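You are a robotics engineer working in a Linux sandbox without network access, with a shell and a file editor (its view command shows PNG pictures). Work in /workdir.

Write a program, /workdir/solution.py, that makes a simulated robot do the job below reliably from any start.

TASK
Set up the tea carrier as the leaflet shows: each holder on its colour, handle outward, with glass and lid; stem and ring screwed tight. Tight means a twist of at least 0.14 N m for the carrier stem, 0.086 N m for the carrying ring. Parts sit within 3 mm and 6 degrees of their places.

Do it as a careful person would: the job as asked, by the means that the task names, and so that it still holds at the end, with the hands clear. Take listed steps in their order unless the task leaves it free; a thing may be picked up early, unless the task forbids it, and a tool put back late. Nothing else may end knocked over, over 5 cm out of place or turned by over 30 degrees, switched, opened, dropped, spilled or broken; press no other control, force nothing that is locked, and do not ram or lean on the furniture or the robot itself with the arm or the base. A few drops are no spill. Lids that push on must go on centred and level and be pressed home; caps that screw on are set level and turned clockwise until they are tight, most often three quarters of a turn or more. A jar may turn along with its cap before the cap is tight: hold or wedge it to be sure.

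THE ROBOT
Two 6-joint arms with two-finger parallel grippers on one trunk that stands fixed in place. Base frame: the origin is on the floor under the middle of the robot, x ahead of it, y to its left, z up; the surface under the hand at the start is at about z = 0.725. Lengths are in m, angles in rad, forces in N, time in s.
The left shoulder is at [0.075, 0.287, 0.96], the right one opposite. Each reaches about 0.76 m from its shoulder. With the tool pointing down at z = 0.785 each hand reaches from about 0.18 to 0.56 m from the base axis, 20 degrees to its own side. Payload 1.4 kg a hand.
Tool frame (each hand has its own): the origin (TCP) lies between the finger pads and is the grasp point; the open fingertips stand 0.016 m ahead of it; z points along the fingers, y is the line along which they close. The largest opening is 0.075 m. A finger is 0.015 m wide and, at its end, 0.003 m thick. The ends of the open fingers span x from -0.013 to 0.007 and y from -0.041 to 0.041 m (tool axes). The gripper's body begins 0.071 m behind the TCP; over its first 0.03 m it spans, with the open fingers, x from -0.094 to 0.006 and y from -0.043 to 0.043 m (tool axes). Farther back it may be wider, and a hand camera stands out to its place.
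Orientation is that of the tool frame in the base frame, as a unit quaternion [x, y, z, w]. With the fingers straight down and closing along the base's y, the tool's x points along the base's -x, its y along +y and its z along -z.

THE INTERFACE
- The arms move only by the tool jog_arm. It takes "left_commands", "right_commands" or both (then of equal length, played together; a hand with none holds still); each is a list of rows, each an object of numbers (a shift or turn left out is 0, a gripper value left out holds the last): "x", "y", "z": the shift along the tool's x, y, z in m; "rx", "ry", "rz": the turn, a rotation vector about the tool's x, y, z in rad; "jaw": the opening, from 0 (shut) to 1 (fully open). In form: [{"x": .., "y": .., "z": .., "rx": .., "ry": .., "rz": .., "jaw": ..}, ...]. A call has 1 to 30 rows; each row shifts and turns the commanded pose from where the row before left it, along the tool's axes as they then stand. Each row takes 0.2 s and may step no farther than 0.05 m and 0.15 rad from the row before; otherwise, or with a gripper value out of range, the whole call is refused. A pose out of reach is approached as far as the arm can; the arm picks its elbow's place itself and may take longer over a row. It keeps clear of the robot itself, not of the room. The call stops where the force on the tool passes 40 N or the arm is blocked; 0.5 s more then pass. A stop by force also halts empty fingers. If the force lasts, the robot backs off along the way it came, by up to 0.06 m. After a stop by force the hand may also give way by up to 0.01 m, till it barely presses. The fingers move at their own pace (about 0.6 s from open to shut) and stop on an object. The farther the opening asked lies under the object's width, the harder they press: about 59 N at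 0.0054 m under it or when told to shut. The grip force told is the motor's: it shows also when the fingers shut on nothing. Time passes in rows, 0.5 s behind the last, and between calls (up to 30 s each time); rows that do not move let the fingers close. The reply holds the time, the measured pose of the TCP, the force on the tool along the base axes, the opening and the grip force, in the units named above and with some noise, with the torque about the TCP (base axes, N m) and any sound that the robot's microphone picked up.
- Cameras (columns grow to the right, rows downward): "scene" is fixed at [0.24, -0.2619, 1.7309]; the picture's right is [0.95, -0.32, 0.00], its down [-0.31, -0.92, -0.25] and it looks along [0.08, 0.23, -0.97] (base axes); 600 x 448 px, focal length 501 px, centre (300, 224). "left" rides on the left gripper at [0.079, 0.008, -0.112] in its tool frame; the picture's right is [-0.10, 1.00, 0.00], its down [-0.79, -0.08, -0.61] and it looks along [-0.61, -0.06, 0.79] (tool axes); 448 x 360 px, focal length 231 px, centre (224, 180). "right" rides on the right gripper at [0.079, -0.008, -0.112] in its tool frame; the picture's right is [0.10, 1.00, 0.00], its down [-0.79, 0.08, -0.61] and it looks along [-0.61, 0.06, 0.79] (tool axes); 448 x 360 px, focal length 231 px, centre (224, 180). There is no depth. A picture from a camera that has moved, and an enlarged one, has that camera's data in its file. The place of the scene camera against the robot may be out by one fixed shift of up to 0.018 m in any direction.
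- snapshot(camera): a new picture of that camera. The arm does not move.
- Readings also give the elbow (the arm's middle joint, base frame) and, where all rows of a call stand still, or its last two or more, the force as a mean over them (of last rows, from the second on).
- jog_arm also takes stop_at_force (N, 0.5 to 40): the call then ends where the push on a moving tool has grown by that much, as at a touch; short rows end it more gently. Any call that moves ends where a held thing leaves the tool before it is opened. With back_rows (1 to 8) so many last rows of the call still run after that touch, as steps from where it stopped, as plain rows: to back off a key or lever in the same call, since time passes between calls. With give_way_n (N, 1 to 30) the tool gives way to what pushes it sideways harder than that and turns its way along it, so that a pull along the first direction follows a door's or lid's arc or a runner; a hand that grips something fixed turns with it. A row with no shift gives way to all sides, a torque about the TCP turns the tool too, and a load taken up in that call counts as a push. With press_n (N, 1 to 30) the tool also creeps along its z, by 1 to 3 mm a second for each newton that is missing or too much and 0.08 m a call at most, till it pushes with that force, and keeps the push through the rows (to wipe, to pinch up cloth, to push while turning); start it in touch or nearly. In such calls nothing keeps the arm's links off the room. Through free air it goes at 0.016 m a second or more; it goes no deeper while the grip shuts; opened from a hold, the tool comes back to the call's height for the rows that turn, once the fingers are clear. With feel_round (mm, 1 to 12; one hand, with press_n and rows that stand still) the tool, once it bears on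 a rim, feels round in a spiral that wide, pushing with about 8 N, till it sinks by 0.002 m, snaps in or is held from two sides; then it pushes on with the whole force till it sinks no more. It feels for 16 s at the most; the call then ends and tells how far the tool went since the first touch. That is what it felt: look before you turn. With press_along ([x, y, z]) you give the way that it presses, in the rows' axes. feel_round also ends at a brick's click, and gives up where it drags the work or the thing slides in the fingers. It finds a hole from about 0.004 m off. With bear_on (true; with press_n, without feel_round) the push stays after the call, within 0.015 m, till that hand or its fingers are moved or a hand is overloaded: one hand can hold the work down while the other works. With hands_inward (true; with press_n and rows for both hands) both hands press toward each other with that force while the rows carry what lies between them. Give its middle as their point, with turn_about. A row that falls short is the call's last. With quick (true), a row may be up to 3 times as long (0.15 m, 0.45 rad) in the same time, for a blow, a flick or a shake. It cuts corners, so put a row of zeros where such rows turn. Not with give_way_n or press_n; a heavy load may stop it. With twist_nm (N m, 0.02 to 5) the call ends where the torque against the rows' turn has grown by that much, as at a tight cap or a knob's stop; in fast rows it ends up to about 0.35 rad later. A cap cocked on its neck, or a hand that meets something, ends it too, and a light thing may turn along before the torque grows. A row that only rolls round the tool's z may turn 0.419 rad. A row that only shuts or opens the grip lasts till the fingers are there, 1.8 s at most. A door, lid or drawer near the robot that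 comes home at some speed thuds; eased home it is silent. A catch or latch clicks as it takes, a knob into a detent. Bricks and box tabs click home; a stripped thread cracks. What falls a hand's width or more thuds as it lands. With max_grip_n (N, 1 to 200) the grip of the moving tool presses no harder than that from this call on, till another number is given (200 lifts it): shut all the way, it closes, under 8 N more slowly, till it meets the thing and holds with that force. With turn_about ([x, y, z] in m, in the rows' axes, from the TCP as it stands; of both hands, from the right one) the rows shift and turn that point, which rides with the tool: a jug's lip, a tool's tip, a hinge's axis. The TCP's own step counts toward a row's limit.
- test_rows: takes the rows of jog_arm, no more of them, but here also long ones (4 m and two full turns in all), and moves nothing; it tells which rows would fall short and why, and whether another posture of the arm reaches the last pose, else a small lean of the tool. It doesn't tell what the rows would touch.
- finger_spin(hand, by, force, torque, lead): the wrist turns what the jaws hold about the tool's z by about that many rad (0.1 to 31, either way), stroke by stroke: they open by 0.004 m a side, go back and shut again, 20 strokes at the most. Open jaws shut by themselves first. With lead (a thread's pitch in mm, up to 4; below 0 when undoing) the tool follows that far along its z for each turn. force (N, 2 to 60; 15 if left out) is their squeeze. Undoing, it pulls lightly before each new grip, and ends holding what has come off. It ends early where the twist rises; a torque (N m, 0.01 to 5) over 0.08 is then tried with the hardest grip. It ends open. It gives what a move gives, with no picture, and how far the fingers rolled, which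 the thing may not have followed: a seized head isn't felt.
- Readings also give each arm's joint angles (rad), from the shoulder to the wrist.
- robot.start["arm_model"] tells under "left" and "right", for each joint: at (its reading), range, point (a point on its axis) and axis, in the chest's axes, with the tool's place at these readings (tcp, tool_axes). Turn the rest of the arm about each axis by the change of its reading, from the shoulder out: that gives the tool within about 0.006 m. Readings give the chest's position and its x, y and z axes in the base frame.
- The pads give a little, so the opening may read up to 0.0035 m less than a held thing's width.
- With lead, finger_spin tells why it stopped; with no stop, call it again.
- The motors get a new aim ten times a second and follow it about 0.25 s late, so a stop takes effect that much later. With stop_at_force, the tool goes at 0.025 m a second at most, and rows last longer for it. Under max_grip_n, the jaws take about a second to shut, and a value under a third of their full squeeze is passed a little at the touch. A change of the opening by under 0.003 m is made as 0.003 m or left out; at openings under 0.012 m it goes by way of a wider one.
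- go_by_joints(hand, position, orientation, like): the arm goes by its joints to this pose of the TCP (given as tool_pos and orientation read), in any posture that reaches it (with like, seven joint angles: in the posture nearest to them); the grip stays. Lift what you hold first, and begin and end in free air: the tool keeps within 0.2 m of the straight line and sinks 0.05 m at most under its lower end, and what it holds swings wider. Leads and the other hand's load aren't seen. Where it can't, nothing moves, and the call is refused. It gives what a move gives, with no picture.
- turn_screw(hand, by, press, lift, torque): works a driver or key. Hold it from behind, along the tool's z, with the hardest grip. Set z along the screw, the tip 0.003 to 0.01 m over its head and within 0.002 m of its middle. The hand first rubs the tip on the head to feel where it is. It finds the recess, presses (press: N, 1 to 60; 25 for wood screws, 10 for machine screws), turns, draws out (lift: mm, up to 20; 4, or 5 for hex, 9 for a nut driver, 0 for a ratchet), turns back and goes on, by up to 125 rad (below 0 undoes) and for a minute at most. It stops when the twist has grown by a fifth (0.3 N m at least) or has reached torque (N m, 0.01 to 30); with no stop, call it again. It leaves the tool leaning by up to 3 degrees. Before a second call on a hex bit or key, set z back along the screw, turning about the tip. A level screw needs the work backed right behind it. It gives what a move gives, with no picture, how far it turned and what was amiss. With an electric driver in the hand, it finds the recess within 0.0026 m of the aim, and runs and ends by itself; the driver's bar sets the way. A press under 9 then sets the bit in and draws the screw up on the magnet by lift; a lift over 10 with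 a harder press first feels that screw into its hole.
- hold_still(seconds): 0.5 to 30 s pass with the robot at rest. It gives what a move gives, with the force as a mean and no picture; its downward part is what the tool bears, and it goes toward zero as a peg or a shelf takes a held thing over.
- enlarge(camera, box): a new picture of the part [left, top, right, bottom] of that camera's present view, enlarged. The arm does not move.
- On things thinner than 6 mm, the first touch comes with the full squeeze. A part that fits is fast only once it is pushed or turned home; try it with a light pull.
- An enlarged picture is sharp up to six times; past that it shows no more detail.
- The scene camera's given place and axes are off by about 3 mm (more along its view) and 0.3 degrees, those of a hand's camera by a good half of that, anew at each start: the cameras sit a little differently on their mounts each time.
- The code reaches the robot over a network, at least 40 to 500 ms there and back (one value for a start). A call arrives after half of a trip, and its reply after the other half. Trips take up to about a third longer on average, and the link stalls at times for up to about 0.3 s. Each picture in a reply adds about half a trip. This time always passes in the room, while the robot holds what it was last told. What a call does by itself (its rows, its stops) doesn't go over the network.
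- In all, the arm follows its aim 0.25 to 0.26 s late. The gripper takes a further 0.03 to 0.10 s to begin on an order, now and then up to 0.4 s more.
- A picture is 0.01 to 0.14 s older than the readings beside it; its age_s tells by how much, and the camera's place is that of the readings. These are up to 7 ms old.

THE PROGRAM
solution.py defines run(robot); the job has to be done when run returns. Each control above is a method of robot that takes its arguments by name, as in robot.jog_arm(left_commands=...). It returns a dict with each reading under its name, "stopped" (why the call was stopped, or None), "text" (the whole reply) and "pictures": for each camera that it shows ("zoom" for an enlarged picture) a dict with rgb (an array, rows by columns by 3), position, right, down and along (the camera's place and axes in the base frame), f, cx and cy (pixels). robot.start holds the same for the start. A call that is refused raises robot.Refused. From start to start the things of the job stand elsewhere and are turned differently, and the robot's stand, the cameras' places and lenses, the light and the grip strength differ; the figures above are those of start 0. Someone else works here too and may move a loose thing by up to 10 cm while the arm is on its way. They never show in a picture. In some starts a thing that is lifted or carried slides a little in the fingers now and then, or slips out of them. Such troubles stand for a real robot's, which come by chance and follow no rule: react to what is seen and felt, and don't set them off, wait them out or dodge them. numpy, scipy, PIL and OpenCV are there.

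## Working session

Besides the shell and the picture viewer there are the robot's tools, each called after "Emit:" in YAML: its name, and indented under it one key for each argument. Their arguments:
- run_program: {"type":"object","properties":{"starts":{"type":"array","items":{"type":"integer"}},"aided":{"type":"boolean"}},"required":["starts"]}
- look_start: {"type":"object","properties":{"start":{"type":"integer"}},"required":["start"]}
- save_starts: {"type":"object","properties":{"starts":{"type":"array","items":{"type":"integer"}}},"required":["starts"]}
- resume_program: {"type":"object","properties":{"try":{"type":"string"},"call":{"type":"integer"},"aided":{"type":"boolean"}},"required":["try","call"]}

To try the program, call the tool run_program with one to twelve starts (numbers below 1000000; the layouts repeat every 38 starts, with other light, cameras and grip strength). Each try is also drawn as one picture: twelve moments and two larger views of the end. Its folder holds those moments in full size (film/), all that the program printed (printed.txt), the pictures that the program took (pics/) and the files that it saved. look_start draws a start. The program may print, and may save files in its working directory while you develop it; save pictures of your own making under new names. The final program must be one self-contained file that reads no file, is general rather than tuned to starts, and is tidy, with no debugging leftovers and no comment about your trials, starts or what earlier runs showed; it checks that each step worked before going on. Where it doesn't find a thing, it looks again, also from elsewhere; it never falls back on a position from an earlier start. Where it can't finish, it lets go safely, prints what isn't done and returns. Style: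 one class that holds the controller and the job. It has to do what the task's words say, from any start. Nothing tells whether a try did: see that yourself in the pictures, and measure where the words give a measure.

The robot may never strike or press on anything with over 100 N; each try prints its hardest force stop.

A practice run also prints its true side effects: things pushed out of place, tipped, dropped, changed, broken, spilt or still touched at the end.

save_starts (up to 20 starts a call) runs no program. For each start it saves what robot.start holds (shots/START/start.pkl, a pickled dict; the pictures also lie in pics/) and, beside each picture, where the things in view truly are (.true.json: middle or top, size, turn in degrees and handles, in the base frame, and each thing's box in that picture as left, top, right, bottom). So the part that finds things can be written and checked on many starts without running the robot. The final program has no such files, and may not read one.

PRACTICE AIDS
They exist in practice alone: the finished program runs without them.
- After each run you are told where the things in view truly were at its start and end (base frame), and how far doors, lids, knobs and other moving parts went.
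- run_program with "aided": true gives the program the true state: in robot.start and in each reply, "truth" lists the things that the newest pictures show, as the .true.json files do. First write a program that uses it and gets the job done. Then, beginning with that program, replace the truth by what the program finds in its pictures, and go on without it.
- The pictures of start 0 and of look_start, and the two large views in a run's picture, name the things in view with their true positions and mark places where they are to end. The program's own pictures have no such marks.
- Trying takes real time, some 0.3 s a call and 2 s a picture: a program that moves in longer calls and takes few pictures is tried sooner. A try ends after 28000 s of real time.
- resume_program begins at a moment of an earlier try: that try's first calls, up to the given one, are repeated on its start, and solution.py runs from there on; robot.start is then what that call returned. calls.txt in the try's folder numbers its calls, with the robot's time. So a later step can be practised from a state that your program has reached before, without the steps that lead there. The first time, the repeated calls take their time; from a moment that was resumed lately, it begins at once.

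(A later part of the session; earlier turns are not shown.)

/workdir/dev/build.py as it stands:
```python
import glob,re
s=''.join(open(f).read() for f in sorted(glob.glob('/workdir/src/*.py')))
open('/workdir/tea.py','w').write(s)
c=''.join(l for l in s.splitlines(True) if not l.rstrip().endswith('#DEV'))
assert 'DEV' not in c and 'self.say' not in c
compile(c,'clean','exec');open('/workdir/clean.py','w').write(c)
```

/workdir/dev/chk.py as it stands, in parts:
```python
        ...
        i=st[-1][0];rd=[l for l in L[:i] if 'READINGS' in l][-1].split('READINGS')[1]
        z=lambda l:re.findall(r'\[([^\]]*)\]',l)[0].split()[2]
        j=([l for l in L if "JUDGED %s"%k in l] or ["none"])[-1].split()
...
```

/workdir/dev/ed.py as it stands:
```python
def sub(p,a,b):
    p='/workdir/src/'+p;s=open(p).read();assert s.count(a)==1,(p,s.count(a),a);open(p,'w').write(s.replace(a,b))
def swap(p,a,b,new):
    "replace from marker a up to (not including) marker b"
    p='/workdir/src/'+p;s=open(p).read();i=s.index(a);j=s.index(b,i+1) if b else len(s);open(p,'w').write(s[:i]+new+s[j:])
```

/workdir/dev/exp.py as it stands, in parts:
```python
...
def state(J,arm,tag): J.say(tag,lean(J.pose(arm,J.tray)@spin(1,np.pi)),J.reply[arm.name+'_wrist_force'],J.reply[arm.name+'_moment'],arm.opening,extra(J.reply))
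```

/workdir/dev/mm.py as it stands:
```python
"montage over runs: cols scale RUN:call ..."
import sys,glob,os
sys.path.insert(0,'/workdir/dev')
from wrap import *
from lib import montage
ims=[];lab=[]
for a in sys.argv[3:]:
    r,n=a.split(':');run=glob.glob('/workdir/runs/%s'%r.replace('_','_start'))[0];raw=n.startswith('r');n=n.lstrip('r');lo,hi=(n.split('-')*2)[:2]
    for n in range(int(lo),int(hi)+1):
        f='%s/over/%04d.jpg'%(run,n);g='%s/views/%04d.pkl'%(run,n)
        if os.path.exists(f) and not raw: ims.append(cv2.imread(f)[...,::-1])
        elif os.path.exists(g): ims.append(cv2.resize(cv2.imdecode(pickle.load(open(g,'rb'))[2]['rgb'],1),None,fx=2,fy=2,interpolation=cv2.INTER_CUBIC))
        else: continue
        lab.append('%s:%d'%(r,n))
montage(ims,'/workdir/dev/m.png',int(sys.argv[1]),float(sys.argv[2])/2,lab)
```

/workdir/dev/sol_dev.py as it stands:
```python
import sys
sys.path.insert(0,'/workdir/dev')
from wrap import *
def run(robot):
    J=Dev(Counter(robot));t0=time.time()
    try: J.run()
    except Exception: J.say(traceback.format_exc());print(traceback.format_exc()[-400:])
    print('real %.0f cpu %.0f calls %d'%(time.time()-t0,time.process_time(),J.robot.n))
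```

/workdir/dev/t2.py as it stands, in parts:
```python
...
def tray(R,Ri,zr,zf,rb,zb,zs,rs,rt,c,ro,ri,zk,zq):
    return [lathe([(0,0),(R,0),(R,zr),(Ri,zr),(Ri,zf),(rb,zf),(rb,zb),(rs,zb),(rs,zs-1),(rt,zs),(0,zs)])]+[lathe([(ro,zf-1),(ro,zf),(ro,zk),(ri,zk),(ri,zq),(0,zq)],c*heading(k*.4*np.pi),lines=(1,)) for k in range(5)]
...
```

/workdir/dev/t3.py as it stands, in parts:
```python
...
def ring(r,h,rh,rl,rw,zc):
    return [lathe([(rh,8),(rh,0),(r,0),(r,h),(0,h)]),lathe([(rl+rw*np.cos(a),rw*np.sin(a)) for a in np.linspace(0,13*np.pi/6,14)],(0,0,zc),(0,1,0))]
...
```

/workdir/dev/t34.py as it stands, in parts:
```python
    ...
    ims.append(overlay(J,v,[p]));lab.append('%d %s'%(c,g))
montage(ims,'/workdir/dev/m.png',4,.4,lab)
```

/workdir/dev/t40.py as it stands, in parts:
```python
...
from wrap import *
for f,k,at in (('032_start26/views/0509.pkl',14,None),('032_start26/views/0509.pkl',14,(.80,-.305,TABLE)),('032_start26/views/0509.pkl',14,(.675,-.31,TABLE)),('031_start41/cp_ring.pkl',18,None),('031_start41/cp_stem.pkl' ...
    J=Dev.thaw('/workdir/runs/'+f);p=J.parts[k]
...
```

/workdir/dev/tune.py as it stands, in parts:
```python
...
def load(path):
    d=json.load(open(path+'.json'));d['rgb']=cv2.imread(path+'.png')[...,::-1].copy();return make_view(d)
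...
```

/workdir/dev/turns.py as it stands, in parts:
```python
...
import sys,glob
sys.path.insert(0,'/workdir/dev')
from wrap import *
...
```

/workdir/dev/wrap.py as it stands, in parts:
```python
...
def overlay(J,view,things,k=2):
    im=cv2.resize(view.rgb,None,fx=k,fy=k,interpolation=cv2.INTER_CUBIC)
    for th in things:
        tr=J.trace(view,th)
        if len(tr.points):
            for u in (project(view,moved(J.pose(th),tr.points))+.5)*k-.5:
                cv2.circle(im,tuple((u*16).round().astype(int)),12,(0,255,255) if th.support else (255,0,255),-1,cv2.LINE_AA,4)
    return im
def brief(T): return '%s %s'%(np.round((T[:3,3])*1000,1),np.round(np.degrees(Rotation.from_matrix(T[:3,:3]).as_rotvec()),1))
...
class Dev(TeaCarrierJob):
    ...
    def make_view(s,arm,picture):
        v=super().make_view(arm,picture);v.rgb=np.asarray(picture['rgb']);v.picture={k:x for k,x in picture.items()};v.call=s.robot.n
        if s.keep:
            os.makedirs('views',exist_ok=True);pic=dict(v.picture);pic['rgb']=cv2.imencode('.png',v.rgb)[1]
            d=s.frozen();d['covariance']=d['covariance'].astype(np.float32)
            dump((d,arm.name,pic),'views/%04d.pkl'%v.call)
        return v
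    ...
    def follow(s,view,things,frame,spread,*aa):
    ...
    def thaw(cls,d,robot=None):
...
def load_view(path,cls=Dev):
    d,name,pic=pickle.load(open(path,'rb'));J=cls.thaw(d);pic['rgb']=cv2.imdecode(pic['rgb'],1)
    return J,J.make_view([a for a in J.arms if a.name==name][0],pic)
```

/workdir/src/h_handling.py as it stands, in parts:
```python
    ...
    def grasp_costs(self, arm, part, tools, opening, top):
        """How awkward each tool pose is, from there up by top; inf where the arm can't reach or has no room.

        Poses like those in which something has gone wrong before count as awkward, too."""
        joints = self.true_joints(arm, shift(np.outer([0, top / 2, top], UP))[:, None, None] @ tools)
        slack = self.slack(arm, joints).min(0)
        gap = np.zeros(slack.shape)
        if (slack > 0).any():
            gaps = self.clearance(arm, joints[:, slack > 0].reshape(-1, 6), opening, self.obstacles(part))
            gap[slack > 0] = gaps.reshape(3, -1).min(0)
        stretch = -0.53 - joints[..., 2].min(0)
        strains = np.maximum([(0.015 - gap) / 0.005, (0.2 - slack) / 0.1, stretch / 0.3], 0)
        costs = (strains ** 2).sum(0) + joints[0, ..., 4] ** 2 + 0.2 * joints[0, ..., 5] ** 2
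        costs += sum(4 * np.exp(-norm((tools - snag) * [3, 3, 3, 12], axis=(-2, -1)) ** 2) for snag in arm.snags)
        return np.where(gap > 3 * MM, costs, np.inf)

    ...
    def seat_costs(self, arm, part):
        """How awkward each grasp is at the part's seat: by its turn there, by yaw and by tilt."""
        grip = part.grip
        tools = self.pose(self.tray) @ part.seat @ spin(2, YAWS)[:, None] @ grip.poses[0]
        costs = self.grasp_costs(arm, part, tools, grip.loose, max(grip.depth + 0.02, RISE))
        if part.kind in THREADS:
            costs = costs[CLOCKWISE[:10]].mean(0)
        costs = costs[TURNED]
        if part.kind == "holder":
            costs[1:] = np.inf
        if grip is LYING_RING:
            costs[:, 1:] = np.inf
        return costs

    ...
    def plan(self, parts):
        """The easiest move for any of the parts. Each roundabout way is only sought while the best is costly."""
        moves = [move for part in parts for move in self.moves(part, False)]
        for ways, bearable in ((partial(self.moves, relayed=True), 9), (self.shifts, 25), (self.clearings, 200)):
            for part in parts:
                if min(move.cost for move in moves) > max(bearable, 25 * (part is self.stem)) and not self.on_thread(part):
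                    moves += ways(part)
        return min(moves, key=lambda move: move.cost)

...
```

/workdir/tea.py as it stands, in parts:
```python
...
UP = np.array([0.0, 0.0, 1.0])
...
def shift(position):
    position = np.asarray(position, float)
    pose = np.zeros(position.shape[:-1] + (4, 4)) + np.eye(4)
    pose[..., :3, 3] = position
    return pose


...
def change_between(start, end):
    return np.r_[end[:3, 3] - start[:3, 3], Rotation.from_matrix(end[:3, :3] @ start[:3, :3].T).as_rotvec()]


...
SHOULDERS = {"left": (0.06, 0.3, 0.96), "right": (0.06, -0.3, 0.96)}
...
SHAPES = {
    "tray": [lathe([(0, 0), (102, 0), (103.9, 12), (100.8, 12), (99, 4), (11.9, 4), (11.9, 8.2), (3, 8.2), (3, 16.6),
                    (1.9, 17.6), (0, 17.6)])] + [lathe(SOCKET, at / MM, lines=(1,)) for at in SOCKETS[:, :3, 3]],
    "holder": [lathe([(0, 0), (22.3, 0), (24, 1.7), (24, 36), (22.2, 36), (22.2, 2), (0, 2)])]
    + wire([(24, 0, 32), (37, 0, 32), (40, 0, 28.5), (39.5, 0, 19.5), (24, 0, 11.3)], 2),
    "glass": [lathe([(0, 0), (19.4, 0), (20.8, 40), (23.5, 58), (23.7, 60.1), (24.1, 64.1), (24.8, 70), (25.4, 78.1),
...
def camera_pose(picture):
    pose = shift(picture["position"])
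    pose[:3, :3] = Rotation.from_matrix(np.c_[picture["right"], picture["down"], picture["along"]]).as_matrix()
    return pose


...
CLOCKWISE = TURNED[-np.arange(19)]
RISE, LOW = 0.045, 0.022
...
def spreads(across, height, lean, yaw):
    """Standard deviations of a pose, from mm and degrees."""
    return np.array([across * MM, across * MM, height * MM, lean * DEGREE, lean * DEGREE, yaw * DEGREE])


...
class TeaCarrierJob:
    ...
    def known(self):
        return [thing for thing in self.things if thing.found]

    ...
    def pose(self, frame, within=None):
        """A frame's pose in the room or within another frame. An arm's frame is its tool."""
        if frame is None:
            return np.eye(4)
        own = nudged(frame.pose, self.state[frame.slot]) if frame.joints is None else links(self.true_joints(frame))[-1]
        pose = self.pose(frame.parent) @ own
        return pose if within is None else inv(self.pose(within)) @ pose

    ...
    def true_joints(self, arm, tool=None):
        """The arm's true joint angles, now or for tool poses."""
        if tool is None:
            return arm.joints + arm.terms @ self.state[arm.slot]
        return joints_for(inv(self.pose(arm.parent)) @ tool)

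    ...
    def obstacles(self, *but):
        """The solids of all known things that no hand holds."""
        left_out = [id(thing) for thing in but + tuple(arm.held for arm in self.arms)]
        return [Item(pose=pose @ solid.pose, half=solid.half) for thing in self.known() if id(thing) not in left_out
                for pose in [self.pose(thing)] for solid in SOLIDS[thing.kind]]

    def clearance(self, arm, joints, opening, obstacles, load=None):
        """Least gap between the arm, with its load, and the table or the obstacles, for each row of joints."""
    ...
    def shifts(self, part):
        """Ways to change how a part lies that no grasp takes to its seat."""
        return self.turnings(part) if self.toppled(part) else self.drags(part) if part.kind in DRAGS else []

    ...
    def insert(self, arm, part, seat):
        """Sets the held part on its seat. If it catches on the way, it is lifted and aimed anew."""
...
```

```bash
cd /workdir && cat > /tmp/a.py <<'E'
import sys
sys.path.insert(0,'/workdir/dev')
from wrap import *
J,v=load_view('runs/034_start140/views/0844.pkl')
d,name,pic=pickle.load(open('runs/034_start140/views/0845.pkl','rb'));pic['rgb']=cv2.imdecode(pic['rgb'],1)
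a=v.arm;v2=J.make_view(a,pic);c0=J.pose(a.camera)
th=[J.tray,J.ring,J.parts[2],J.parts[3]]
J.follow(v2,th,a.camera,spreads(10,10,2,2),150,0)
print([t.support for t in th],change_between(c0,J.pose(a.camera))*[1e3,1e3,1e3,57,57,57],c0[:3,3])
im=overlay(J,v2,[t for t in J.known() if t.kind in SHAPES],3)
cv2.imwrite('dev/m.png',im[:700,:1000,::-1])
for t in J.known(): print(t.name,brief(J.pose(t))) if t.kind in('lid','tray','block') else 0
E
python /tmp/a.py | cut -c1-300 | tail -9
```

```text
follow 0 [43, 180, 189, 157, 0, 182, 193, 41, 125, 156, 79, 88, 106, 147, 189, 95, 49, 71, 175, 77, 0, 200, 195, 0, 46, 0, 149, 124, 165, 98, 145, 206, 134, 67, 240, 58, 198, 0, 127, 58, 114, 34, 189, 42, 160, 0, 105, 0, 168, 63, 54, 44, 174, 134, 75, 47, 245, 152, 149, 190, 147, 167, 47, 184, 33, 9
[np.float64(0.5741338673958516), np.float64(0.5953153190867831), np.float64(0.39221417559073213), np.float64(0.44936473245067554)] [-11.25   2.48  -3.29  -0.07  -0.12  -0.04] [0.53 0.08 0.81]
tray [445.  -28.7 725. ] [  -0.1   -0.1 -179.7]
block [ 603. -317.  725.] [0. 0. 0.]
lid for the red place [380.1 -28.4 805.3] [ 0.   0.1 20.2]
lid for the yellow place [425.4 -91.8 805.2] [ 0.   0.2 22.1]
lid for the green place [499.8 -68.3 805.1] [-0.2  0.4  4.3]
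lid for the blue place [498.3   9.7 805.1] [ -0.2   0.3 -43.6]
lid for the white place [423.9  34.8 805.1] [ 0.   0.2 78.4]
```

View /workdir/dev/m.png

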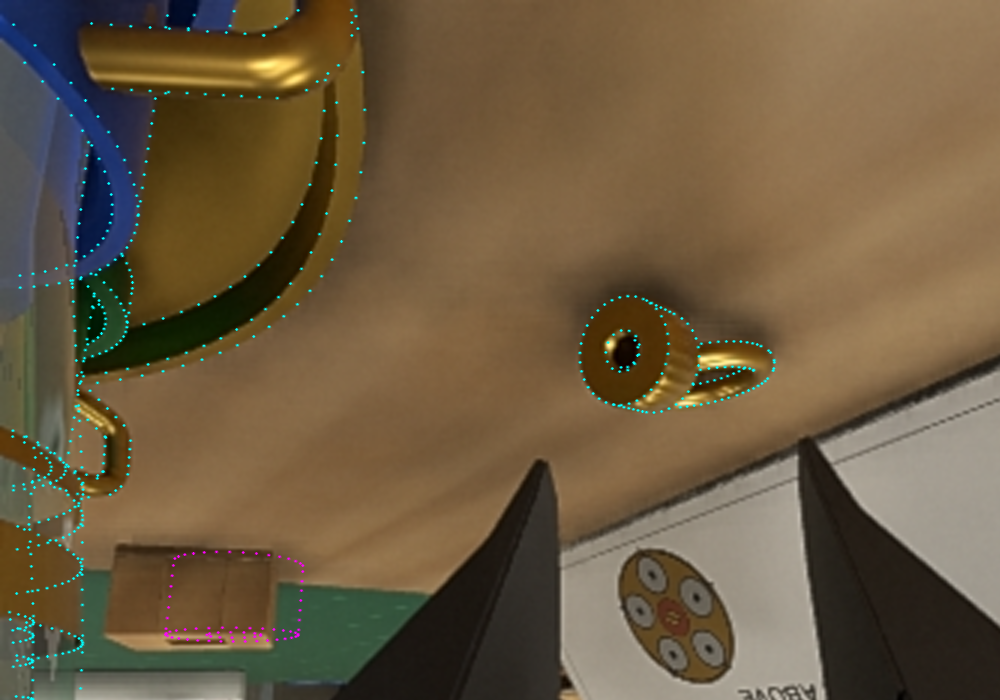

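```bash
cd /workdir && cat > /tmp/a.py <<'E'
import sys,glob,re
sys.path.insert(0,'/workdir/dev')
from wrap import *
allv=[]
for run in sorted(glob.glob('runs/034*')+glob.glob('runs/032*')):
    for f in sorted(glob.glob(run+'/views/*.pkl')):
        d,name,pic=pickle.load(open(f,'rb'))
        a=[a for a in d['arms'] if a.name==name][0]
        e=(np.array(pic['position'])-(a.reading@a.camera.pose)[:3,3])*1e3
        allv.append(norm(e))
        if norm(e)>1.5: print(run[5:],f[-8:-4],name,e.round(1),np.degrees(a.joints).round(),pic.get('age_s'))
print(len(allv),np.percentile(allv,[50,90,99,99.9]),pic.keys())
E
python /tmp/a.py | tail -60
```

```text
032_start26 0937 right [0.1 1.6 0.3] [-10.  38. -32. -36.  14.  24.] 0.045
032_start78 0063 left [ 1.  -1.1  0.3] [48. 13.  2. -9. -1.  4.] 0.022
032_start78 0929 left [1.5 0.8 1. ] [-46.  45. -33. -44. -36. -40.] 0.046
032_start90 0006 left [ 1.6  1.1 -0.1] [-49.  25. -15. -26.  -6. -20.] 0.028
032_start90 0850 left [ 1.2 -1.  -0.2] [-47.  39. -28. -36. -27. -45.] 0.038
032_start90 0861 left [ 1.1 -1.  -0.5] [-45.  41. -31. -32. -36. -57.] 0.015
032_start90 0924 left [ 1.3 -0.8 -0.2] [-47.  41. -33. -31. -29. -52.] 0.028
032_start90 1051 left [ 0.3 -1.6 -0.5] [-46.  49. -46. -18. -33. -65.] 0.038
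034_start102 0379 right [0.3 1.4 1. ] [ 27.  53. -31. -35.  -1.  -2.] 0.016
034_start102 0478 left [-1.8  0.8 -1.7] [-43.  53. -35. -54.   4.   4.] 0.019
034_start102 0497 right [-1.6  0.7 -0.8] [ 17.  60. -30. -63.   1.   3.] 0.033
034_start102 0642 right [-0.6  1.5  0.6] [ 28.  28. -25. -15.  11.  40.] 0.018
034_start102 0717 right [ 0.7 -1.5  0.1] [ 36.  51. -34. -14. -20. -93.] 0.02
034_start102 0870 left [ 0.5 -0.9  1.2] [-30.  76. -59. -61.  -8. -11.] 0.024
034_start102 0871 left [-2.7  0.8 -4.5] [-30.  76. -59. -61.  -8. -11.] 0.024
034_start116 0010 left [-1.1 -1.4 -0.1] [-36.  40. -35. -17. -24. -63.] 0.109
034_start116 0027 right [-1.   1.6  0.5] [ 36.  17.  -8. -12.  -5.  96.] 0.114
034_start116 0468 right [0.9 0.6 1.6] [ 14.  60. -28. -55.  17.  37.] 0.103
034_start128 0029 right [1.  1.5 0.1] [ 13.  21. -13.  -7.  18. 108.] 0.119
034_start128 0350 right [0.2 1.5 0.1] [ 25.  18.  -8. -13.  10.  96.] 0.114
034_start128 0371 right [-0.4 -0.8  1.3] [  1.  -1.  35. -41.   1.   2.] 0.093
034_start128 0404 right [0.7 1.2 1.2] [ 20.  61. -30. -52.   9.  22.] 0.116
034_start128 0912 left [0.7 2.5 0.3] [-46.  49. -47. -17. -33. -65.] 0.119
034_start133 0386 left [-0.6 -2.8 -0.1] [-17.  64. -29. -75.  -2.  -3.] 0.025
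034_start133 0402 left [-1.1 -0.9 -0.3] [-41.  49. -35. -20.  -1.  -6.] 0.036
034_start133 0432 right [-0.1 -1.5 -1.3] [ 22.  63. -36. -68.  -4.  -0.] 0.046
034_start133 0904 right [0.4 2.1 2.4] [ 22.  77. -64. -16. -12. 104.] 0.033
034_start133 0905 right [0.4 2.2 2.7] [ 22.  77. -64. -16. -12. 104.] 0.035
034_start133 0963 right [ 1.2 -1.   0.4] [ 44.  48. -45. -17. -36. -66.] 0.044
034_start140 0525 right [1.9 1.  3.7] [  3.  93. -73. -74.  -8.  85.] 0.024
034_start140 0562 right [1.1 1.  1.3] [  42.   22.   29. -105.   -4.   -2.] 0.02
034_start140 0845 left [-0.7  0.8 -2. ] [-30.  79. -62. -59.  -8. -11.] 0.05
034_start140 0871 left [-1.8  1.5 -1.9] [-30.  80. -60. -57.  -7. -11.] 0.033
034_start140 0872 left [-3.4  2.2 -3.5] [-30.  80. -60. -57.  -7. -11.] 0.026
034_start140 0904 left [-2.6  1.3 -3.4] [-30.  78. -62. -58.  -8. -11.] 0.023
034_start58 0045 left [ 0.8  0.8 -1.1] [-19.  17.  -4. -47.   2.   4.] 0.141
034_start58 0068 right [ 1.3 -0.7 -0.2] [ 25.  27. -24. -21.   0.  -1.] 0.116
034_start58 0070 right [ 1.2 -1.  -0.3] [ 19.  17.  -4. -48.   0.  -0.] 0.118
034_start58 0329 right [ 1.9 -0.4  0.7] [ 33.  50. -26. -44.   5.  16.] 0.125
034_start58 0355 right [1.3 0.7 0.5] [  34.   27.   41. -125.   23.   16.] 0.141
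034_start58 0814 right [0.7 0.8 1.2] [  16.   13.   39. -120.   56.   20.] 0.118
034_start58 0821 right [1.  0.9 1. ] [  15.   15.   41. -123.   57.   20.] 0.109
034_start59 0012 left [-1.3 -0.9  0.5] [-38.  20.  -3. -41. -12. -25.] 0.024
034_start59 0195 right [-0.6  0.2 -2.2] [ 57.  60. -35. -47.   4.  18.] 0.02
034_start59 0473 right [ 1.  -1.6  0.1] [ 15.  64. -37. -65.  22.  30.] 0.022
034_start59 0686 left [-0.7 -1.4 -0.3] [-16.  38.  11. -85.   2.   2.] 0.021
034_start59 0756 right [ 1.4 -1.2  0.6] [ 50.  23. -22. -10. -34. -67.] 0.044
034_start59 0871 right [0.  1.6 0.7] [ -0.  18. -18.  -8.  40.  80.] 0.04
034_start59 1107 left [-1.5  0.1  0.6] [-35.  49. -41. -36. -45. -56.] 0.025
034_start59 1159 left [-1.  -0.1  1.1] [-36.  47. -37. -40. -38. -49.] 0.046
034_start59 1267 right [0.  1.3 0.7] [ -1.  18. -17.  -8.  40.  80.] 0.041
034_start62 0121 right [ 1.7 -0.6 -0.5] [ 53.  60. -37. -34.   6.  29.] 0.111
034_start62 0194 left [-0.  -1.8  0.7] [-13.  78. -50. -84.   9.  96.] 0.113
034_start62 0841 right [0.8 0.9 0.9] [  -2.   12.   51. -141.   70.   10.] 0.092
034_start62 0844 right [0.8 1.  1. ] [  -2.   16.   52. -147.   69.   10.] 0.084
034_start79 0765 right [-0.3 -1.5 -0.6] [ -2.  74. -47. -70. -14. -72.] 0.036
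034_start79 0766 right [-0.  -1.8 -0.4] [ -2.  74. -47. -70. -14. -72.] 0.041
034_start79 0875 left [-1.6 -0.7  0.3] [-36.  47. -45. -17. -32. -71.] 0.041
034_start79 1125 right [0.  1.2 1. ] [  6.  18. -17.  -9.  41.  78.] 0.048
5403 [0.64 1.1  1.65 3.18] dict_keys(['position', 'right', 'down', 'along', 'f', 'cx', 'cy', 'age_s', 'rgb'])
```

```bash
cd /workdir && cat > /tmp/a.py <<'E'
import sys,glob,re
sys.path.insert(0,'/workdir/dev')
from wrap import *
for run in sorted(glob.glob('runs/034*'))[:6]:
    E={'left':[],'right':[]}
    for f in sorted(glob.glob(run+'/views/*.pkl')):
        d,name,pic=pickle.load(open(f,'rb'))
        a=[a for a in d['arms'] if a.name==name][0]
        E[name].append(change_between(a.camera.pose,inv(a.reading)@camera_pose(pic))*[1e3,1e3,1e3,57,57,57])
    for k,e in E.items(): print(run[5:],k,np.mean(e,0),np.std(e,0))
E
python /tmp/a.py; grep -c . runs/034_start140/calls.txt; python - <<'E'
import sys
sys.path.insert(0,'/workdir/dev')
from wrap import *
d,name,pic=pickle.load(open('/workdir/runs/034_start140/views/0845.pkl','rb'));print(d['reply']['text'][:900])
E
```

```text
034_start102 left [-0.07 -0.35  0.05  0.03 -0.03  0.01] [0.57 0.47 0.29 0.06 0.09 0.05]
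034_start102 right [-0.4   0.27 -0.08  0.08 -0.06  0.08] [0.4  0.38 0.22 0.06 0.06 0.06]
034_start116 left [-0.54 -0.03 -0.15  0.01  0.02  0.08] [0.33 0.32 0.26 0.05 0.05 0.06]
034_start116 right [-0.32  0.21 -0.12 -0.01  0.02  0.01] [0.28 0.35 0.18 0.06 0.06 0.05]
034_start128 left [ 0.44 -0.15 -0.07  0.04 -0.01 -0.08] [0.42 0.4  0.35 0.08 0.08 0.06]
034_start128 right [-0.04 -0.26 -0.12 -0.08 -0.08 -0.05] [0.46 0.33 0.29 0.08 0.06 0.05]
034_start133 left [ 0.18 -0.54 -0.02 -0.1   0.06 -0.01] [0.31 0.36 0.21 0.05 0.06 0.06]
034_start133 right [-0.29 -0.14  0.01  0.01 -0.    0.09] [0.32 0.32 0.41 0.08 0.06 0.05]
034_start140 left [ 0.22  0.16 -0.37  0.12  0.01  0.02] [0.73 0.44 0.29 0.08 0.13 0.06]
034_start140 right [-0.45 -0.3  -0.19 -0.04  0.06  0.02] [0.42 0.43 0.24 0.08 0.06 0.05]
034_start58 left [ 0.03  0.11  0.45 -0.03  0.03 -0.01] [0.37 0.31 0.22 0.06 0.06 0.06]
034_start58 right [-0.52 -0.34  0.2  -0.02  0.01 -0.06] [0.36 0.4  0.3  0.07 0.06 0.06]
1280
t: 1713.1
left_tool_pos: [0.6252, -0.0444, 0.7907]
left_orientation: [0.351, 0.861, -0.121, 0.347]
left_wrist_force: [2.6, -2.7, -0.7]
left_moment: [0.01, 0.03, 0.04]
left_opening: 0.054
left_grip_force: 0.0
left_joint angles: [0.527, 1.379, 0.0, 0.489, 0.531, 1.436, -0.195]
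left_elbow: [0.301, 0.1599, 1.0101]
right_tool_pos: [0.2087, -0.4909, 1.0195]
right_orientation: [0.433, 0.901, 0.006, -0.017]
right_wrist_force: [0.7, 0.5, 0.3]
right_moment: [0.03, -0.01, 0.06]
right_opening: 0.0
right_grip_force: 42.6
right_joint angles: [-0.904, 0.093, 0.0, 1.58, 1.504, 1.574, -0.009]
right_elbow: [0.087, -0.3352, 1.2231]
left joints allow a turn about the tool's z of: [1.745, -2.269]
chest position: [-0.0001, 0.0, 0.96]
chest axes: [[1.0, 0.0, 0.0], [0.0, 1.0, 0.0], [0.0, 0.0, 1.0]]
```

```bash
cd /workdir && awk '$1>=805 && $1<=860' runs/034_start87/log.txt | grep -v "  miss\|  low" | cut -c1-190 | head -50; echo; awk '$1>=1195 && $1<=1250' runs/034_start116/log.txt | grep -v "  miss\|  low" | cut -c1-190 | head -60; python dev/mm.py 3 1.0 034_87:812-820 034_116:1204-1224
```

```text
805 t1576 follow 805 [97, 118, 118, 120, 0] 0.1s ring:0.43 [-0.5 -1.2 -0.1]
806 t1578   at [-1.37  1.23  0.08  0.12  0.22  0.32]
807 t1580   opening 0.0368 21.5
809 t1582 follow 809 [129, 133, 56, 0, 0, 54, 0, 85, 60, 62, 0, 48, 107, 134, 128, 49, 136, 131, 60, 0, 0, 57, 0, 49, 62, 0] 0.6s ring:0.53 [ 0.9  1.4 -0.1]
811 t1589 follow 811 [119, 138, 127, 112, 138, 111, 80, 139, 123, 115, 119, 115, 130, 122, 142, 142, 128, 81, 131, 123, 117, 89, 125, 112, 116, 130] 0.6s ring:0.57 [-0.1  0.  -0. ]
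811 t1589 follow 811 [70, 78] 0.1s cover:0.54 [ 0.   1.1 -1.3]
813 t1592 follow 813 [142, 159, 61, 86, 155, 135, 112, 152, 149, 157, 144, 145, 154, 97, 151, 153, 93, 130, 156, 101, 109, 158, 159, 120, 145, 92] 0.6s ring:0.58 [-0.1  0.  -0. ]
813 t1592 follow 813 [162, 184] 0.2s stem:0.46 [-1.9 -2.2 -0.4] bowl:0.64 [-1.8 -2.2 -0.5] cover:0.60 [-1.8 -2.3 -0.3]
816 t1600   sink -0.004 [ 1.39 -0.41  3.02 -1.04 -0.81  0.83] [-0.5, 1.4, 1.6]
819 t1603 follow 819 [68, 103, 60, 97, 100, 109, 90, 83, 95, 89, 103, 109, 69, 107, 101, 104, 104, 82, 54, 96, 114, 112, 61, 99, 76, 104] 0.5s ring:0.61 [-0.  -1.  -0.9]
819 t1603 follow 819 [0, 0] 0.1s 
819 t1603 MISHAP the tray is not where it was
821 t1604 follow 821 [107, 108, 106, 106, 112, 84, 113, 58, 58, 0, 66, 114, 81, 95, 72, 60, 95, 98, 108, 105, 109, 108, 126, 105, 76, 104] 0.6s ring:0.62 [-0.2 -0.1 -0.1]
823 t1607 follow 823 [100, 143, 45, 0, 64, 68, 140, 103, 66, 72, 0, 59, 149, 0, 147, 146, 87, 69, 80, 81, 145, 122, 126, 107, 41, 39] 0.6s ring:0.55 [ 1.  -0.1  0.2]
826 t1619   sink 0.008 [ 0.5  -1.29  8.61 -0.22 -0.19  0.12] [-1.1, -0.2, -1.4]
827 t1620   sink -0.004 [ 1.46 -0.58  0.15 -0.24 -0.08  0.22] [0.0, -1.0, 2.2]
831 t1625 follow 831 [131, 132, 0, 0, 0] 0.1s ring:0.47 [-0.9  0.4  0. ]
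835 t1635 follow 835 [478, 478, 0, 0, 0, 0, 0, 313, 0, 0, 0, 471, 0, 218] 0.7s tray:0.66 [2.5 2.8 0.2]
839 t1649 follow 839 [1114, 1114] 0.4s tray:0.78 [-0.2 -1.2 -0. ] holder:0.51 [-0.3 -1.4  0. ] holder:0.51 [-0.1 -1.4 -0. ] holder:0.62 [-0.  -1.2 -0.1] glass:0.64 [-0.3 -1.4  0. ] glass:0.4
841 t1654 follow 841 [910, 916] 0.4s tray:0.74 [-0.2  0.2  0.1] holder:0.47 [-0.2  0.1  0. ] holder:0.50 [-0.3  0.3  0.1] holder:0.49 [-0.4  0.2  0.1] glass:0.56 [-0.2  0.1 -0. ] glass:0.53 
843 t1657 follow 843 [1183, 1185] 0.4s tray:0.75 [-0.7 -0.2 -0.2] holder:0.46 [-0.7 -0.2 -0.2] holder:0.55 [-0.7 -0.2 -0.2] holder:0.47 [-0.7 -0.2 -0.3] holder:0.55 [-0.7 -0.2 -0.2] glass:0.
843 t1657 PLAN ring left 1.39778480921064 seat 14.972295997959533
847 t1671 follow 847 [129, 135, 132, 84, 0] 0.1s ring:0.46 [-0.5 -0.8  0. ]
851 t1676 follow 851 [120, 119, 0, 0, 119] 0.1s ring:0.43 [0.2 0.1 0. ]
852 t1678   at [-0.89 -0.07  0.92  0.12  0.16  0.02]
853 t1680   opening 0.0368 22.3
855 t1682 follow 855 [125, 131, 55, 0, 0, 0, 79, 39, 58, 83, 82, 55, 88, 0, 129, 0, 52, 126, 72, 85, 59, 0, 77, 0, 0, 68] 0.8s ring:0.51 [-0.5  0.3 -0.1]
858 t1692 follow 858 [131, 127, 136, 162, 143, 138, 148, 124, 126, 139, 122, 154, 73, 80, 92, 101, 125, 151, 72, 118, 139, 81, 152, 133, 124, 147] 0.6s ring:0.60 [-0.1  0.  -0. ]
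858 t1692 follow 858 [124, 129] 0.1s stem:0.35 [ 0.1  0.2 -0.4] cover:0.62 [ 0.2  0.1 -0.4]

1195 t2271   twist [-0.17, 0.11, 0.1] [-1.3, 1.5, 2.0] 36.7 [  5.81  -2.26 219.07]
1196 t2272   twist [-0.18, 0.06, 0.11] [-0.8, 2.1, 3.8] 36.7 [  5.34  -2.7  219.38]
1197 t2274   twist [-0.02, 0.05, 0.26] [-0.4, 0.3, 1.0] 36.5 [  4.05  -3.83 219.52]
1200 t2276 READINGS [0.26, 0.22, 0.23, 0.19]
1201 t2278   twist [-0.04, 0.02, 0.01] [-1.1, 1.8, -0.8] 35.7 [  4.01  -2.76 219.32]
1202 t2279 STOP stopped in row 4 (left hand): the held thing left the tool; the commanded pose is now the measured one
1205 t2281 follow 1205 [127, 128] 0.2s cover:0.59 [0.1 0.1 0. ] ring:0.49 [0.3 0.1 0.2]
1205 t2281 STROKE 35 ring 0.49 [ -0.1  -0.1 178.4] [  0.   -0.1 -75.7] [ 391.5 -144.   724.9] [  -0.1    0.  -178.9]
1207 t2284   back [-21.66 -21.37] 45.00000000000001 [ 0.14  0.18  0.53 -0.16 -0.01  0.1 ]
1210 t2288   twist [-0.15, 0.01, 0.03] [0.3, 0.1, 0.5] 4.9 [ -0.54  -5.7  219.63]
1211 t2290   twist [0.13, 0.07, 0.14] [1.1, -0.8, 2.5] 4.9 [-12.59   4.76 243.46]
1213 t2291 follow 1213 [0, 88] 0.2s ring:0.48 [  3.6 -10.8   2.8]
1213 t2291 STROKE 36 ring 0.48 [ -0.    0.  180.2] [  -0.4    0.4 -114.6] [ 394.8 -154.4  724.9] [  -0.     0.  -178.9]
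1215 t2296   back [-60.81  30.13] 50.0 [-2.31  0.88 -1.83  0.1   0.11 -0.16]
1218 t2301   twist [-0.04, 0.03, 0.14] [-3.0, 2.8, 3.6] 36.5 [  4.81 -10.05 218.32]
1219 t2302   twist [0.14, -0.14, -0.05] [-0.4, 0.9, 0.0] 35.5 [  2.45  -8.72 218.48]
1220 t2304   twist [-0.07, -0.05, 0.02] [-0.3, 0.3, 1.5] 4.6 [ -2.11   3.12 227.87]
1221 t2305 STOP stopped in row 4 (left hand): the held thing left the tool; the commanded pose is now the measured one
1224 t2307 follow 1224 [0, 0] 0.2s 
1224 t2307 MISHAP the tray is not where it was
1228 t2315 follow 1228 [337, 352, 303, 0, 0, 0, 0, 354, 0, 0, 0, 0, 0, 0] 0.7s tray:0.54 [-4.   9.5  0.3]
1232 t2329 follow 1232 [955, 955] 0.5s tray:0.70 [ 0.9  0.1 -0.1] holder:0.53 [ 1.1 -0.  -0.1] holder:0.46 [ 1.   0.2 -0.1] holder:0.45 [ 0.8  0.2 -0.1] holder:0.55 [ 0.7 -0.  -0.1] glass:0.
1234 t2334 follow 1234 [946, 946] 0.5s tray:0.73 [-0.6  0.6 -0.1] holder:0.51 [-0.5  0.7 -0.1] holder:0.44 [-0.6  0.7 -0.1] holder:0.51 [-0.7  0.6 -0.1] glass:0.47 [-0.6  0.5 -0.1] glass:0.5
1236 t2338 follow 1236 [1071, 1069] 0.5s tray:0.76 [-0.2 -0.8 -0.4] holder:0.49 [-0.2 -0.8 -0.4] holder:0.57 [-0.2 -0.8 -0.5] holder:0.59 [-0.2 -0.8 -0.5] glass:0.52 [-0.2 -0.8 -0.4] glass:0
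1236 t2338 PLAN ring right 0.17675873129196323 seat 10.254753806601272
1239 t2343 follow 1239 [134, 147, 147, 49, 68] 0.1s ring:0.61 [ 0.2 -0.7  0.1]
1243 t2348 follow 1243 [79, 134, 127, 136, 0] 0.1s ring:0.61 [-0.4  1.1  0. ]
1244 t2351   at [ 1.15 -0.83  1.84  0.21 -0.37 -0.42]
1245 t2353   opening 0.0368 25.5
1246 t2354   twist [0.13, -0.05, 0.07] [0.7, -0.6, 0.2] 36.8 [  3.32  -1.64 221.31]
1247 t2356   twist [0.01, 0.01, 0.13] [-0.4, -0.1, -0.3] 36.7 [  3.35  -2.63 221.18]
1248 t2358   twist [0.06, -0.05, 0.01] [-1.0, -0.6, -0.9] 35.6 [  1.86  -3.02 221.34]
1249 t2360 STOP stopped in row 4 (right hand): the held thing left the tool; the commanded pose is now the measured one
```

View /workdir/dev/m.png

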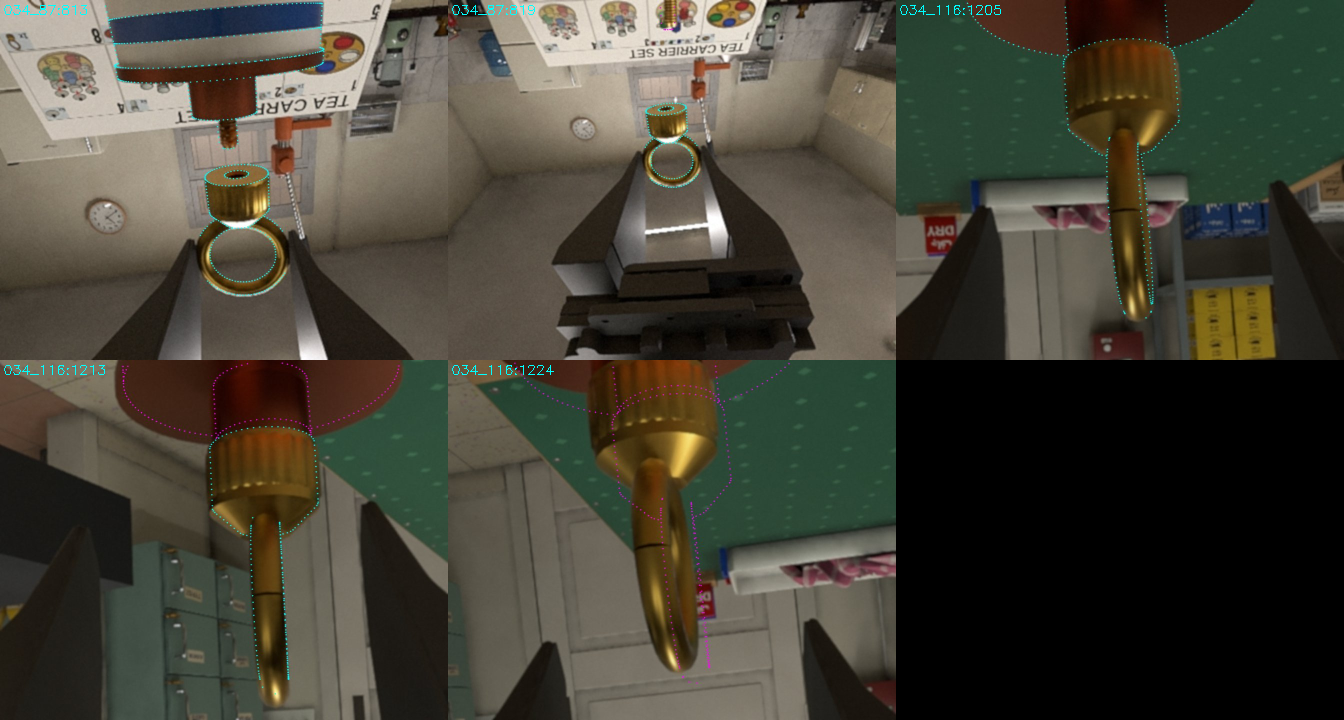

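```bash
cd /workdir && cat > /tmp/a.py <<'E'
import sys,glob,re
sys.path.insert(0,'/workdir/dev')
from wrap import *
rows=[]
for run in sorted(glob.glob('runs/03[0124]*')):
    L=[re.sub(' +',' ',l).replace('[ ','[') for l in open(run+'/log.txt')]
    cur=None
    for l in L:
        if ' PLAN ' in l:
            w=l.split();cur=Item(kind=w[3],arm='left' if ' left ' in l else 'right',P=[],jump=0,n=0,stops=0,last=None,cost=l.split()[-3][:4],tray=None);rows.append((run[5:],cur))
        if ' twist ' in l:
            p=np.array(re.findall(r'\[([^\]]*)\]',l)[-1].split(),float)
            if cur.last is not None: cur.jump=max(cur.jump,norm(p-cur.last))
            cur.last=p
        if ' STOP ' in l: cur.stops+=1
        if ' STROKE ' in l:
            cur.n+=1;cur.last=None;cur.tray=cur.tray if cur.tray is not None else np.array(re.findall(r'\[([^\]]*)\]',l)[2].split(),float)/1e3
out=[(norm(c.tray[:2]-SHOULDERS[c.arm][:2]),min(norm(c.tray[:2]-s[:2]) for s in SHOULDERS.values()),r,c) for r,c in rows if c.n]
for k in('stem','ring'):
    print(k,' | '.join('%.0f(%.0f) n%d j%.0f%s'%(d*1e3,m*1e3,c.n,c.jump,' S%d'%c.stops if c.stops else '') for d,m,r,c in sorted(out,key=lambda o:o[0]) if c.kind==k))
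E
python /tmp/a.py
```

```text
stem 332(332) n9 j3 | 343(343) n9 j2 | 358(358) n9 j2 | 358(358) n9 j3 | 358(358) n9 j3 | 361(361) n9 j3 | 366(366) n9 j2 | 367(367) n9 j3 | 367(367) n9 j2 | 380(380) n9 j3 | 386(386) n9 j3 | 389(389) n9 j3 | 389(389) n9 j3 | 393(393) n9 j3 | 395(367) n9 j3 | 399(399) n9 j3 | 403(403) n9 j2 | 404(404) n9 j2 | 405(405) n9 j3 | 416(416) n9 j2 | 424(424) n9 j2 | 427(427) n9 j3 | 432(432) n9 j3 | 434(434) n9 j3 | 434(432) n9 j3 | 451(451) n9 j2 | 451(451) n9 j3 | 457(457) n9 j4 | 457(457) n9 j3 | 458(458) n9 j2 | 459(459) n9 j2 | 472(472) n9 j2 | 472(472) n10 j3 | 480(480) n9 j3 | 481(481) n9 j3 | 495(495) n11 j3 | 506(506) n11 j3 | 506(505) n12 j4 | 511(462) n13 j3
ring 332(332) n14 j4 | 361(361) n13 j3 | 366(366) n2 j2 S1 | 389(389) n13 j4 | 389(389) n13 j5 | 395(367) n13 j5 | 399(399) n13 j9 | 404(404) n13 j4 | 404(404) n15 j4 | 417(417) n13 j6 | 424(424) n13 j5 | 428(428) n13 j5 | 432(432) n13 j16 | 434(432) n19 j4 | 451(451) n21 j5 | 451(451) n22 j5 | 457(457) n24 j4 | 471(407) n24 j4 | 485(480) n25 j5 | 486(481) n25 j5 | 488(342) n24 j3 | 495(495) n25 j4 | 495(379) n26 j3 S1 | 498(457) n25 j4 | 505(471) n26 j4 | 506(434) n25 j5 | 506(506) n25 j4 | 506(506) n25 j4 | 507(472) n25 j4 | 511(358) n25 j4 | 511(358) n25 j4 | 512(464) n25 j6 | 513(358) n20 j4 | 528(385) n25 j4 | 530(392) n29 j22 S2 | 554(366) n37 j29 S6 | 554(368) n25 j4 | 555(366) n8 j26 | 555(456) n25 j4 | 557(460) n32 j4 S3
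```

```bash
cd /workdir && cp -r src dev/src_034 && cat > /tmp/p.py <<'E'
import sys,glob,re
sys.path.insert(0,'/workdir/dev')
from wrap import *
for run in sorted(glob.glob('runs/03[0124]*')):
    if not os.path.exists(run+'/cp_ring.pkl'): continue
    J=Dev.thaw(run+'/cp_ring.pkl');J.say=lambda *a:None
    t=J.pose(J.tray)[:2,3]
    m=J.plan([J.ring]);s='%s %.0f %s %.1f'%(m.arm.name[0],1e3*norm(t-SHOULDERS[m.arm.name][:2]),m.sort,m.cost)
    if m.sort=='relay':
        J.ring.pose=m.goal;J.state[J.ring.slot]=0;m=J.plan([J.ring]);s+=' > %s %.0f %s %.1f'%(m.arm.name[0],1e3*norm(t-SHOULDERS[m.arm.name][:2]),m.sort,m.cost)
    print(run[5:].replace('start',''),s,flush=True)
E
python dev/build.py; python /tmp/p.py > /tmp/before.txt
python - <<'E'
import sys
sys.path.insert(0,'dev')
from ed import *
f='src/h_handling.py'
sub(f,'''        stretch = -0.53 - joints[..., 2].min(0)
        strains = np.maximum([(0.015 - gap) / 0.005,''','''        stretch = -0.53 - joints[..., 2].min(0)
        sway = 0.1 * np.maximum(stretch - 0.42, 0)
        strains = np.maximum([(0.015 + sway - gap) / 0.005,''')
sub(f,'''        Poses like those in which something has gone wrong before count as awkward, too."""''','''        A nearly straight arm sways and wants more room. Poses like those of earlier mishaps count as awkward, too."""''')
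sub(f,'''            costs = costs[CLOCKWISE[:10]].mean(0)
''','''            reach = norm((self.pose(self.tray)[:3, 3] - SHOULDERS[arm.name])[:2])
            costs = costs[CLOCKWISE[:10]].mean(0) + (max(reach - 0.5, 0) / 0.01) ** 2
''')
E
python dev/build.py; python /tmp/p.py > /tmp/after.txt; paste /tmp/before.txt /tmp/after.txt | awk -F'\t' '$1!=$2'
```

```text
Still running in the background as job /tmp/bash_jobs.1000/21ba251e88c5 (pid 12112).
```

```bash
cd /workdir && wc -l /tmp/before.txt /tmp/after.txt; ps aux | grep "python" | head -5; tail -3 /tmp/before.txt
```

```text
  39 /tmp/before.txt
  39 /tmp/after.txt
  78 total
agent    12502  0.0  0.0   4320  2680 ?        S    12:58   0:00 grep python
034_62 r 404 relay 8.7 > r 404 seat 1.2
034_79 r 457 drag 19.4
034_87 r 480 relay 14.3 > l 485 seat 1.4
```

```bash
cat /tmp/bash_jobs.1000/21ba251e88c5/stdout /tmp/bash_jobs.1000/21ba251e88c5/stderr
```

```text
Traceback (most recent call last):
  File "<stdin>", line 5, in <module>
  File "/workdir/dev/ed.py", line 2, in sub
    p='/workdir/src/'+p;s=open(p).read();assert s.count(a)==1,(p,s.count(a),a);open(p,'w').write(s.replace(a,b))
                          ~~~~^^^
FileNotFoundError: [Errno 2] No such file or directory: '/workdir/src/src/h_handling.py'
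```

```bash
cd /workdir && python - <<'E'
import sys
sys.path.insert(0,'dev')
from ed import *
f='h_handling.py'
sub(f,'''        stretch = -0.53 - joints[..., 2].min(0)
        strains = np.maximum([(0.015 - gap) / 0.005,''','''        stretch = -0.53 - joints[..., 2].min(0)
        sway = 0.1 * np.maximum(stretch - 0.42, 0)
        strains = np.maximum([(0.015 + sway - gap) / 0.005,''')
sub(f,'''        Poses like those in which something has gone wrong before count as awkward, too."""''','''        A nearly straight arm sways and wants more room. Poses like those of earlier mishaps count as awkward, too."""''')
sub(f,'''            costs = costs[CLOCKWISE[:10]].mean(0)
''','''            reach = norm((self.pose(self.tray)[:3, 3] - SHOULDERS[arm.name])[:2])
            costs = costs[CLOCKWISE[:10]].mean(0) + (max(reach - 0.5, 0) / 0.01) ** 2
''')
E
python dev/build.py; timeout 560 python /tmp/p.py > /tmp/after.txt; paste /tmp/before.txt /tmp/after.txt | awk -F'\t' '$1!=$2'
```

```text
030_42 r 386 relay 6.3 > l 528 seat 1.1	030_42 r 386 relay 7.3 > r 386 seat 1.8
031_40 r 367 relay 5.6 > l 555 seat 0.9	031_40 r 367 relay 6.6 > r 367 seat 1.8
031_43 r 393 relay 5.8 > l 530 seat 1.0	031_43 r 393 relay 6.5 > r 393 seat 1.6
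031_47 r 512 relay 6.0 > r 512 seat 1.0	031_47 r 512 relay 6.7 > l 463 seat 1.3
031_52 r 359 relay 5.9 > l 513 seat 1.0	031_52 r 359 relay 6.5 > r 359 seat 1.6
031_55 r 434 relay 7.2 > l 506 seat 1.2	031_55 r 434 relay 7.6 > l 506 seat 1.5
032_24 r 404 relay 13.1 > r 404 seat 1.2	032_24 r 404 relay 24.3 > r 404 seat 1.2
032_78 r 367 relay 5.6 > l 554 seat 1.0	032_78 r 367 relay 6.7 > r 367 seat 1.8
032_90 r 358 relay 5.9 > l 511 seat 1.0	032_90 r 358 relay 6.6 > r 358 seat 1.7
034_102 l 507 relay 10.3 > l 507 seat 1.0	034_102 l 507 relay 15.2 > r 472 seat 1.0
034_116 r 366 relay 5.6 > l 553 seat 1.0	034_116 r 366 relay 6.7 > r 366 seat 1.8
034_128 r 358 relay 5.9 > l 511 seat 1.0	034_128 r 358 relay 6.5 > r 358 seat 1.6
034_140 l 506 relay 10.3 > l 506 seat 1.0	034_140 l 506 relay 15.7 > r 471 seat 1.0
034_62 r 404 relay 8.7 > r 404 seat 1.2	
034_79 r 457 drag 19.4	
034_87 r 480 relay 14.3 > l 485 seat 1.4	
```

```bash
cd /workdir && cat > /tmp/a.py <<'E'
import sys,glob,re
sys.path.insert(0,'/workdir/dev')
from wrap import *
for r in('034_start140','032_start24','034_start133'):
    J=Dev.thaw('runs/%s/cp_ring.pkl'%r);J.say=lambda *a:None
    for m in [J.plan([J.ring]),min(J.shifts(J.ring),key=lambda m:m.cost)]:
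        T=shift(np.outer([0,RISE],UP))@J.pose(J.ring)@m.grasp;j=J.true_joints(m.arm,T)
        print(r,m.arm.name,m.sort,round(m.cost,1),np.degrees(j).round().tolist(),J.clearance(m.arm,j,0.054,J.obstacles(J.ring))*1e3)
E
python /tmp/a.py
```

```text
034_start140 left relay 15.7 [[-28.0, 82.0, -57.0, -63.0, -9.0, -10.0], [-28.0, 78.0, -60.0, -57.0, -9.0, -10.0]] [12.5  14.77]
034_start140 right drag 16.7 [[18.0, 77.0, -40.0, -66.0, 18.0, -93.0], [18.0, 71.0, -40.0, -61.0, 18.0, -93.0]] [-2.41 28.74]
032_start24 right relay 24.3 [[-11.0, 81.0, -58.0, -41.0, 36.0, 59.0], [-11.0, 78.0, -63.0, -34.0, 36.0, 59.0]] [12.5  43.18]
032_start24 right drag 14.4 [[-1.0, 69.0, -33.0, -60.0, 1.0, 61.0], [-1.0, 64.0, -35.0, -54.0, 1.0, 61.0]] [ 1.12 35.5 ]
034_start133 right drag 15.8 [[13.0, 68.0, -32.0, -60.0, 7.0, 75.0], [13.0, 63.0, -33.0, -54.0, 7.0, 75.0]] [ 1.12 20.57]
034_start133 right drag 15.8 [[13.0, 68.0, -32.0, -60.0, 7.0, 75.0], [13.0, 63.0, -33.0, -54.0, 7.0, 75.0]] [ 1.12 20.57]
```

```bash
cd /workdir && python - <<'E'
import sys
sys.path.insert(0,'dev')
from ed import *
f='h_handling.py'
sub(f,'sway = 0.1 *','sway = 0.15 *')
sub(f,'(self.shifts, 25)','(self.shifts, 18)')
E
python dev/build.py; python /tmp/a.py | cut -c1-150; cp dev/sol_dev.py solution.py
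```

```text
034_start140 right drag 16.7 [[18.0, 77.0, -40.0, -66.0, 18.0, -93.0], [18.0, 71.0, -40.0, -61.0, 18.0, -93.0]] [-2.41 28.74]
034_start140 right drag 16.7 [[18.0, 77.0, -40.0, -66.0, 18.0, -93.0], [18.0, 71.0, -40.0, -61.0, 18.0, -93.0]] [-2.41 28.74]
032_start24 right drag 14.4 [[-1.0, 69.0, -33.0, -60.0, 1.0, 61.0], [-1.0, 64.0, -35.0, -54.0, 1.0, 61.0]] [ 1.12 35.5 ]
032_start24 right drag 14.4 [[-1.0, 69.0, -33.0, -60.0, 1.0, 61.0], [-1.0, 64.0, -35.0, -54.0, 1.0, 61.0]] [ 1.12 35.5 ]
034_start133 right drag 15.8 [[13.0, 68.0, -32.0, -60.0, 7.0, 75.0], [13.0, 63.0, -33.0, -54.0, 7.0, 75.0]] [ 1.12 20.57]
034_start133 right drag 15.8 [[13.0, 68.0, -32.0, -60.0, 7.0, 75.0], [13.0, 63.0, -33.0, -54.0, 7.0, 75.0]] [ 1.12 20.57]
```

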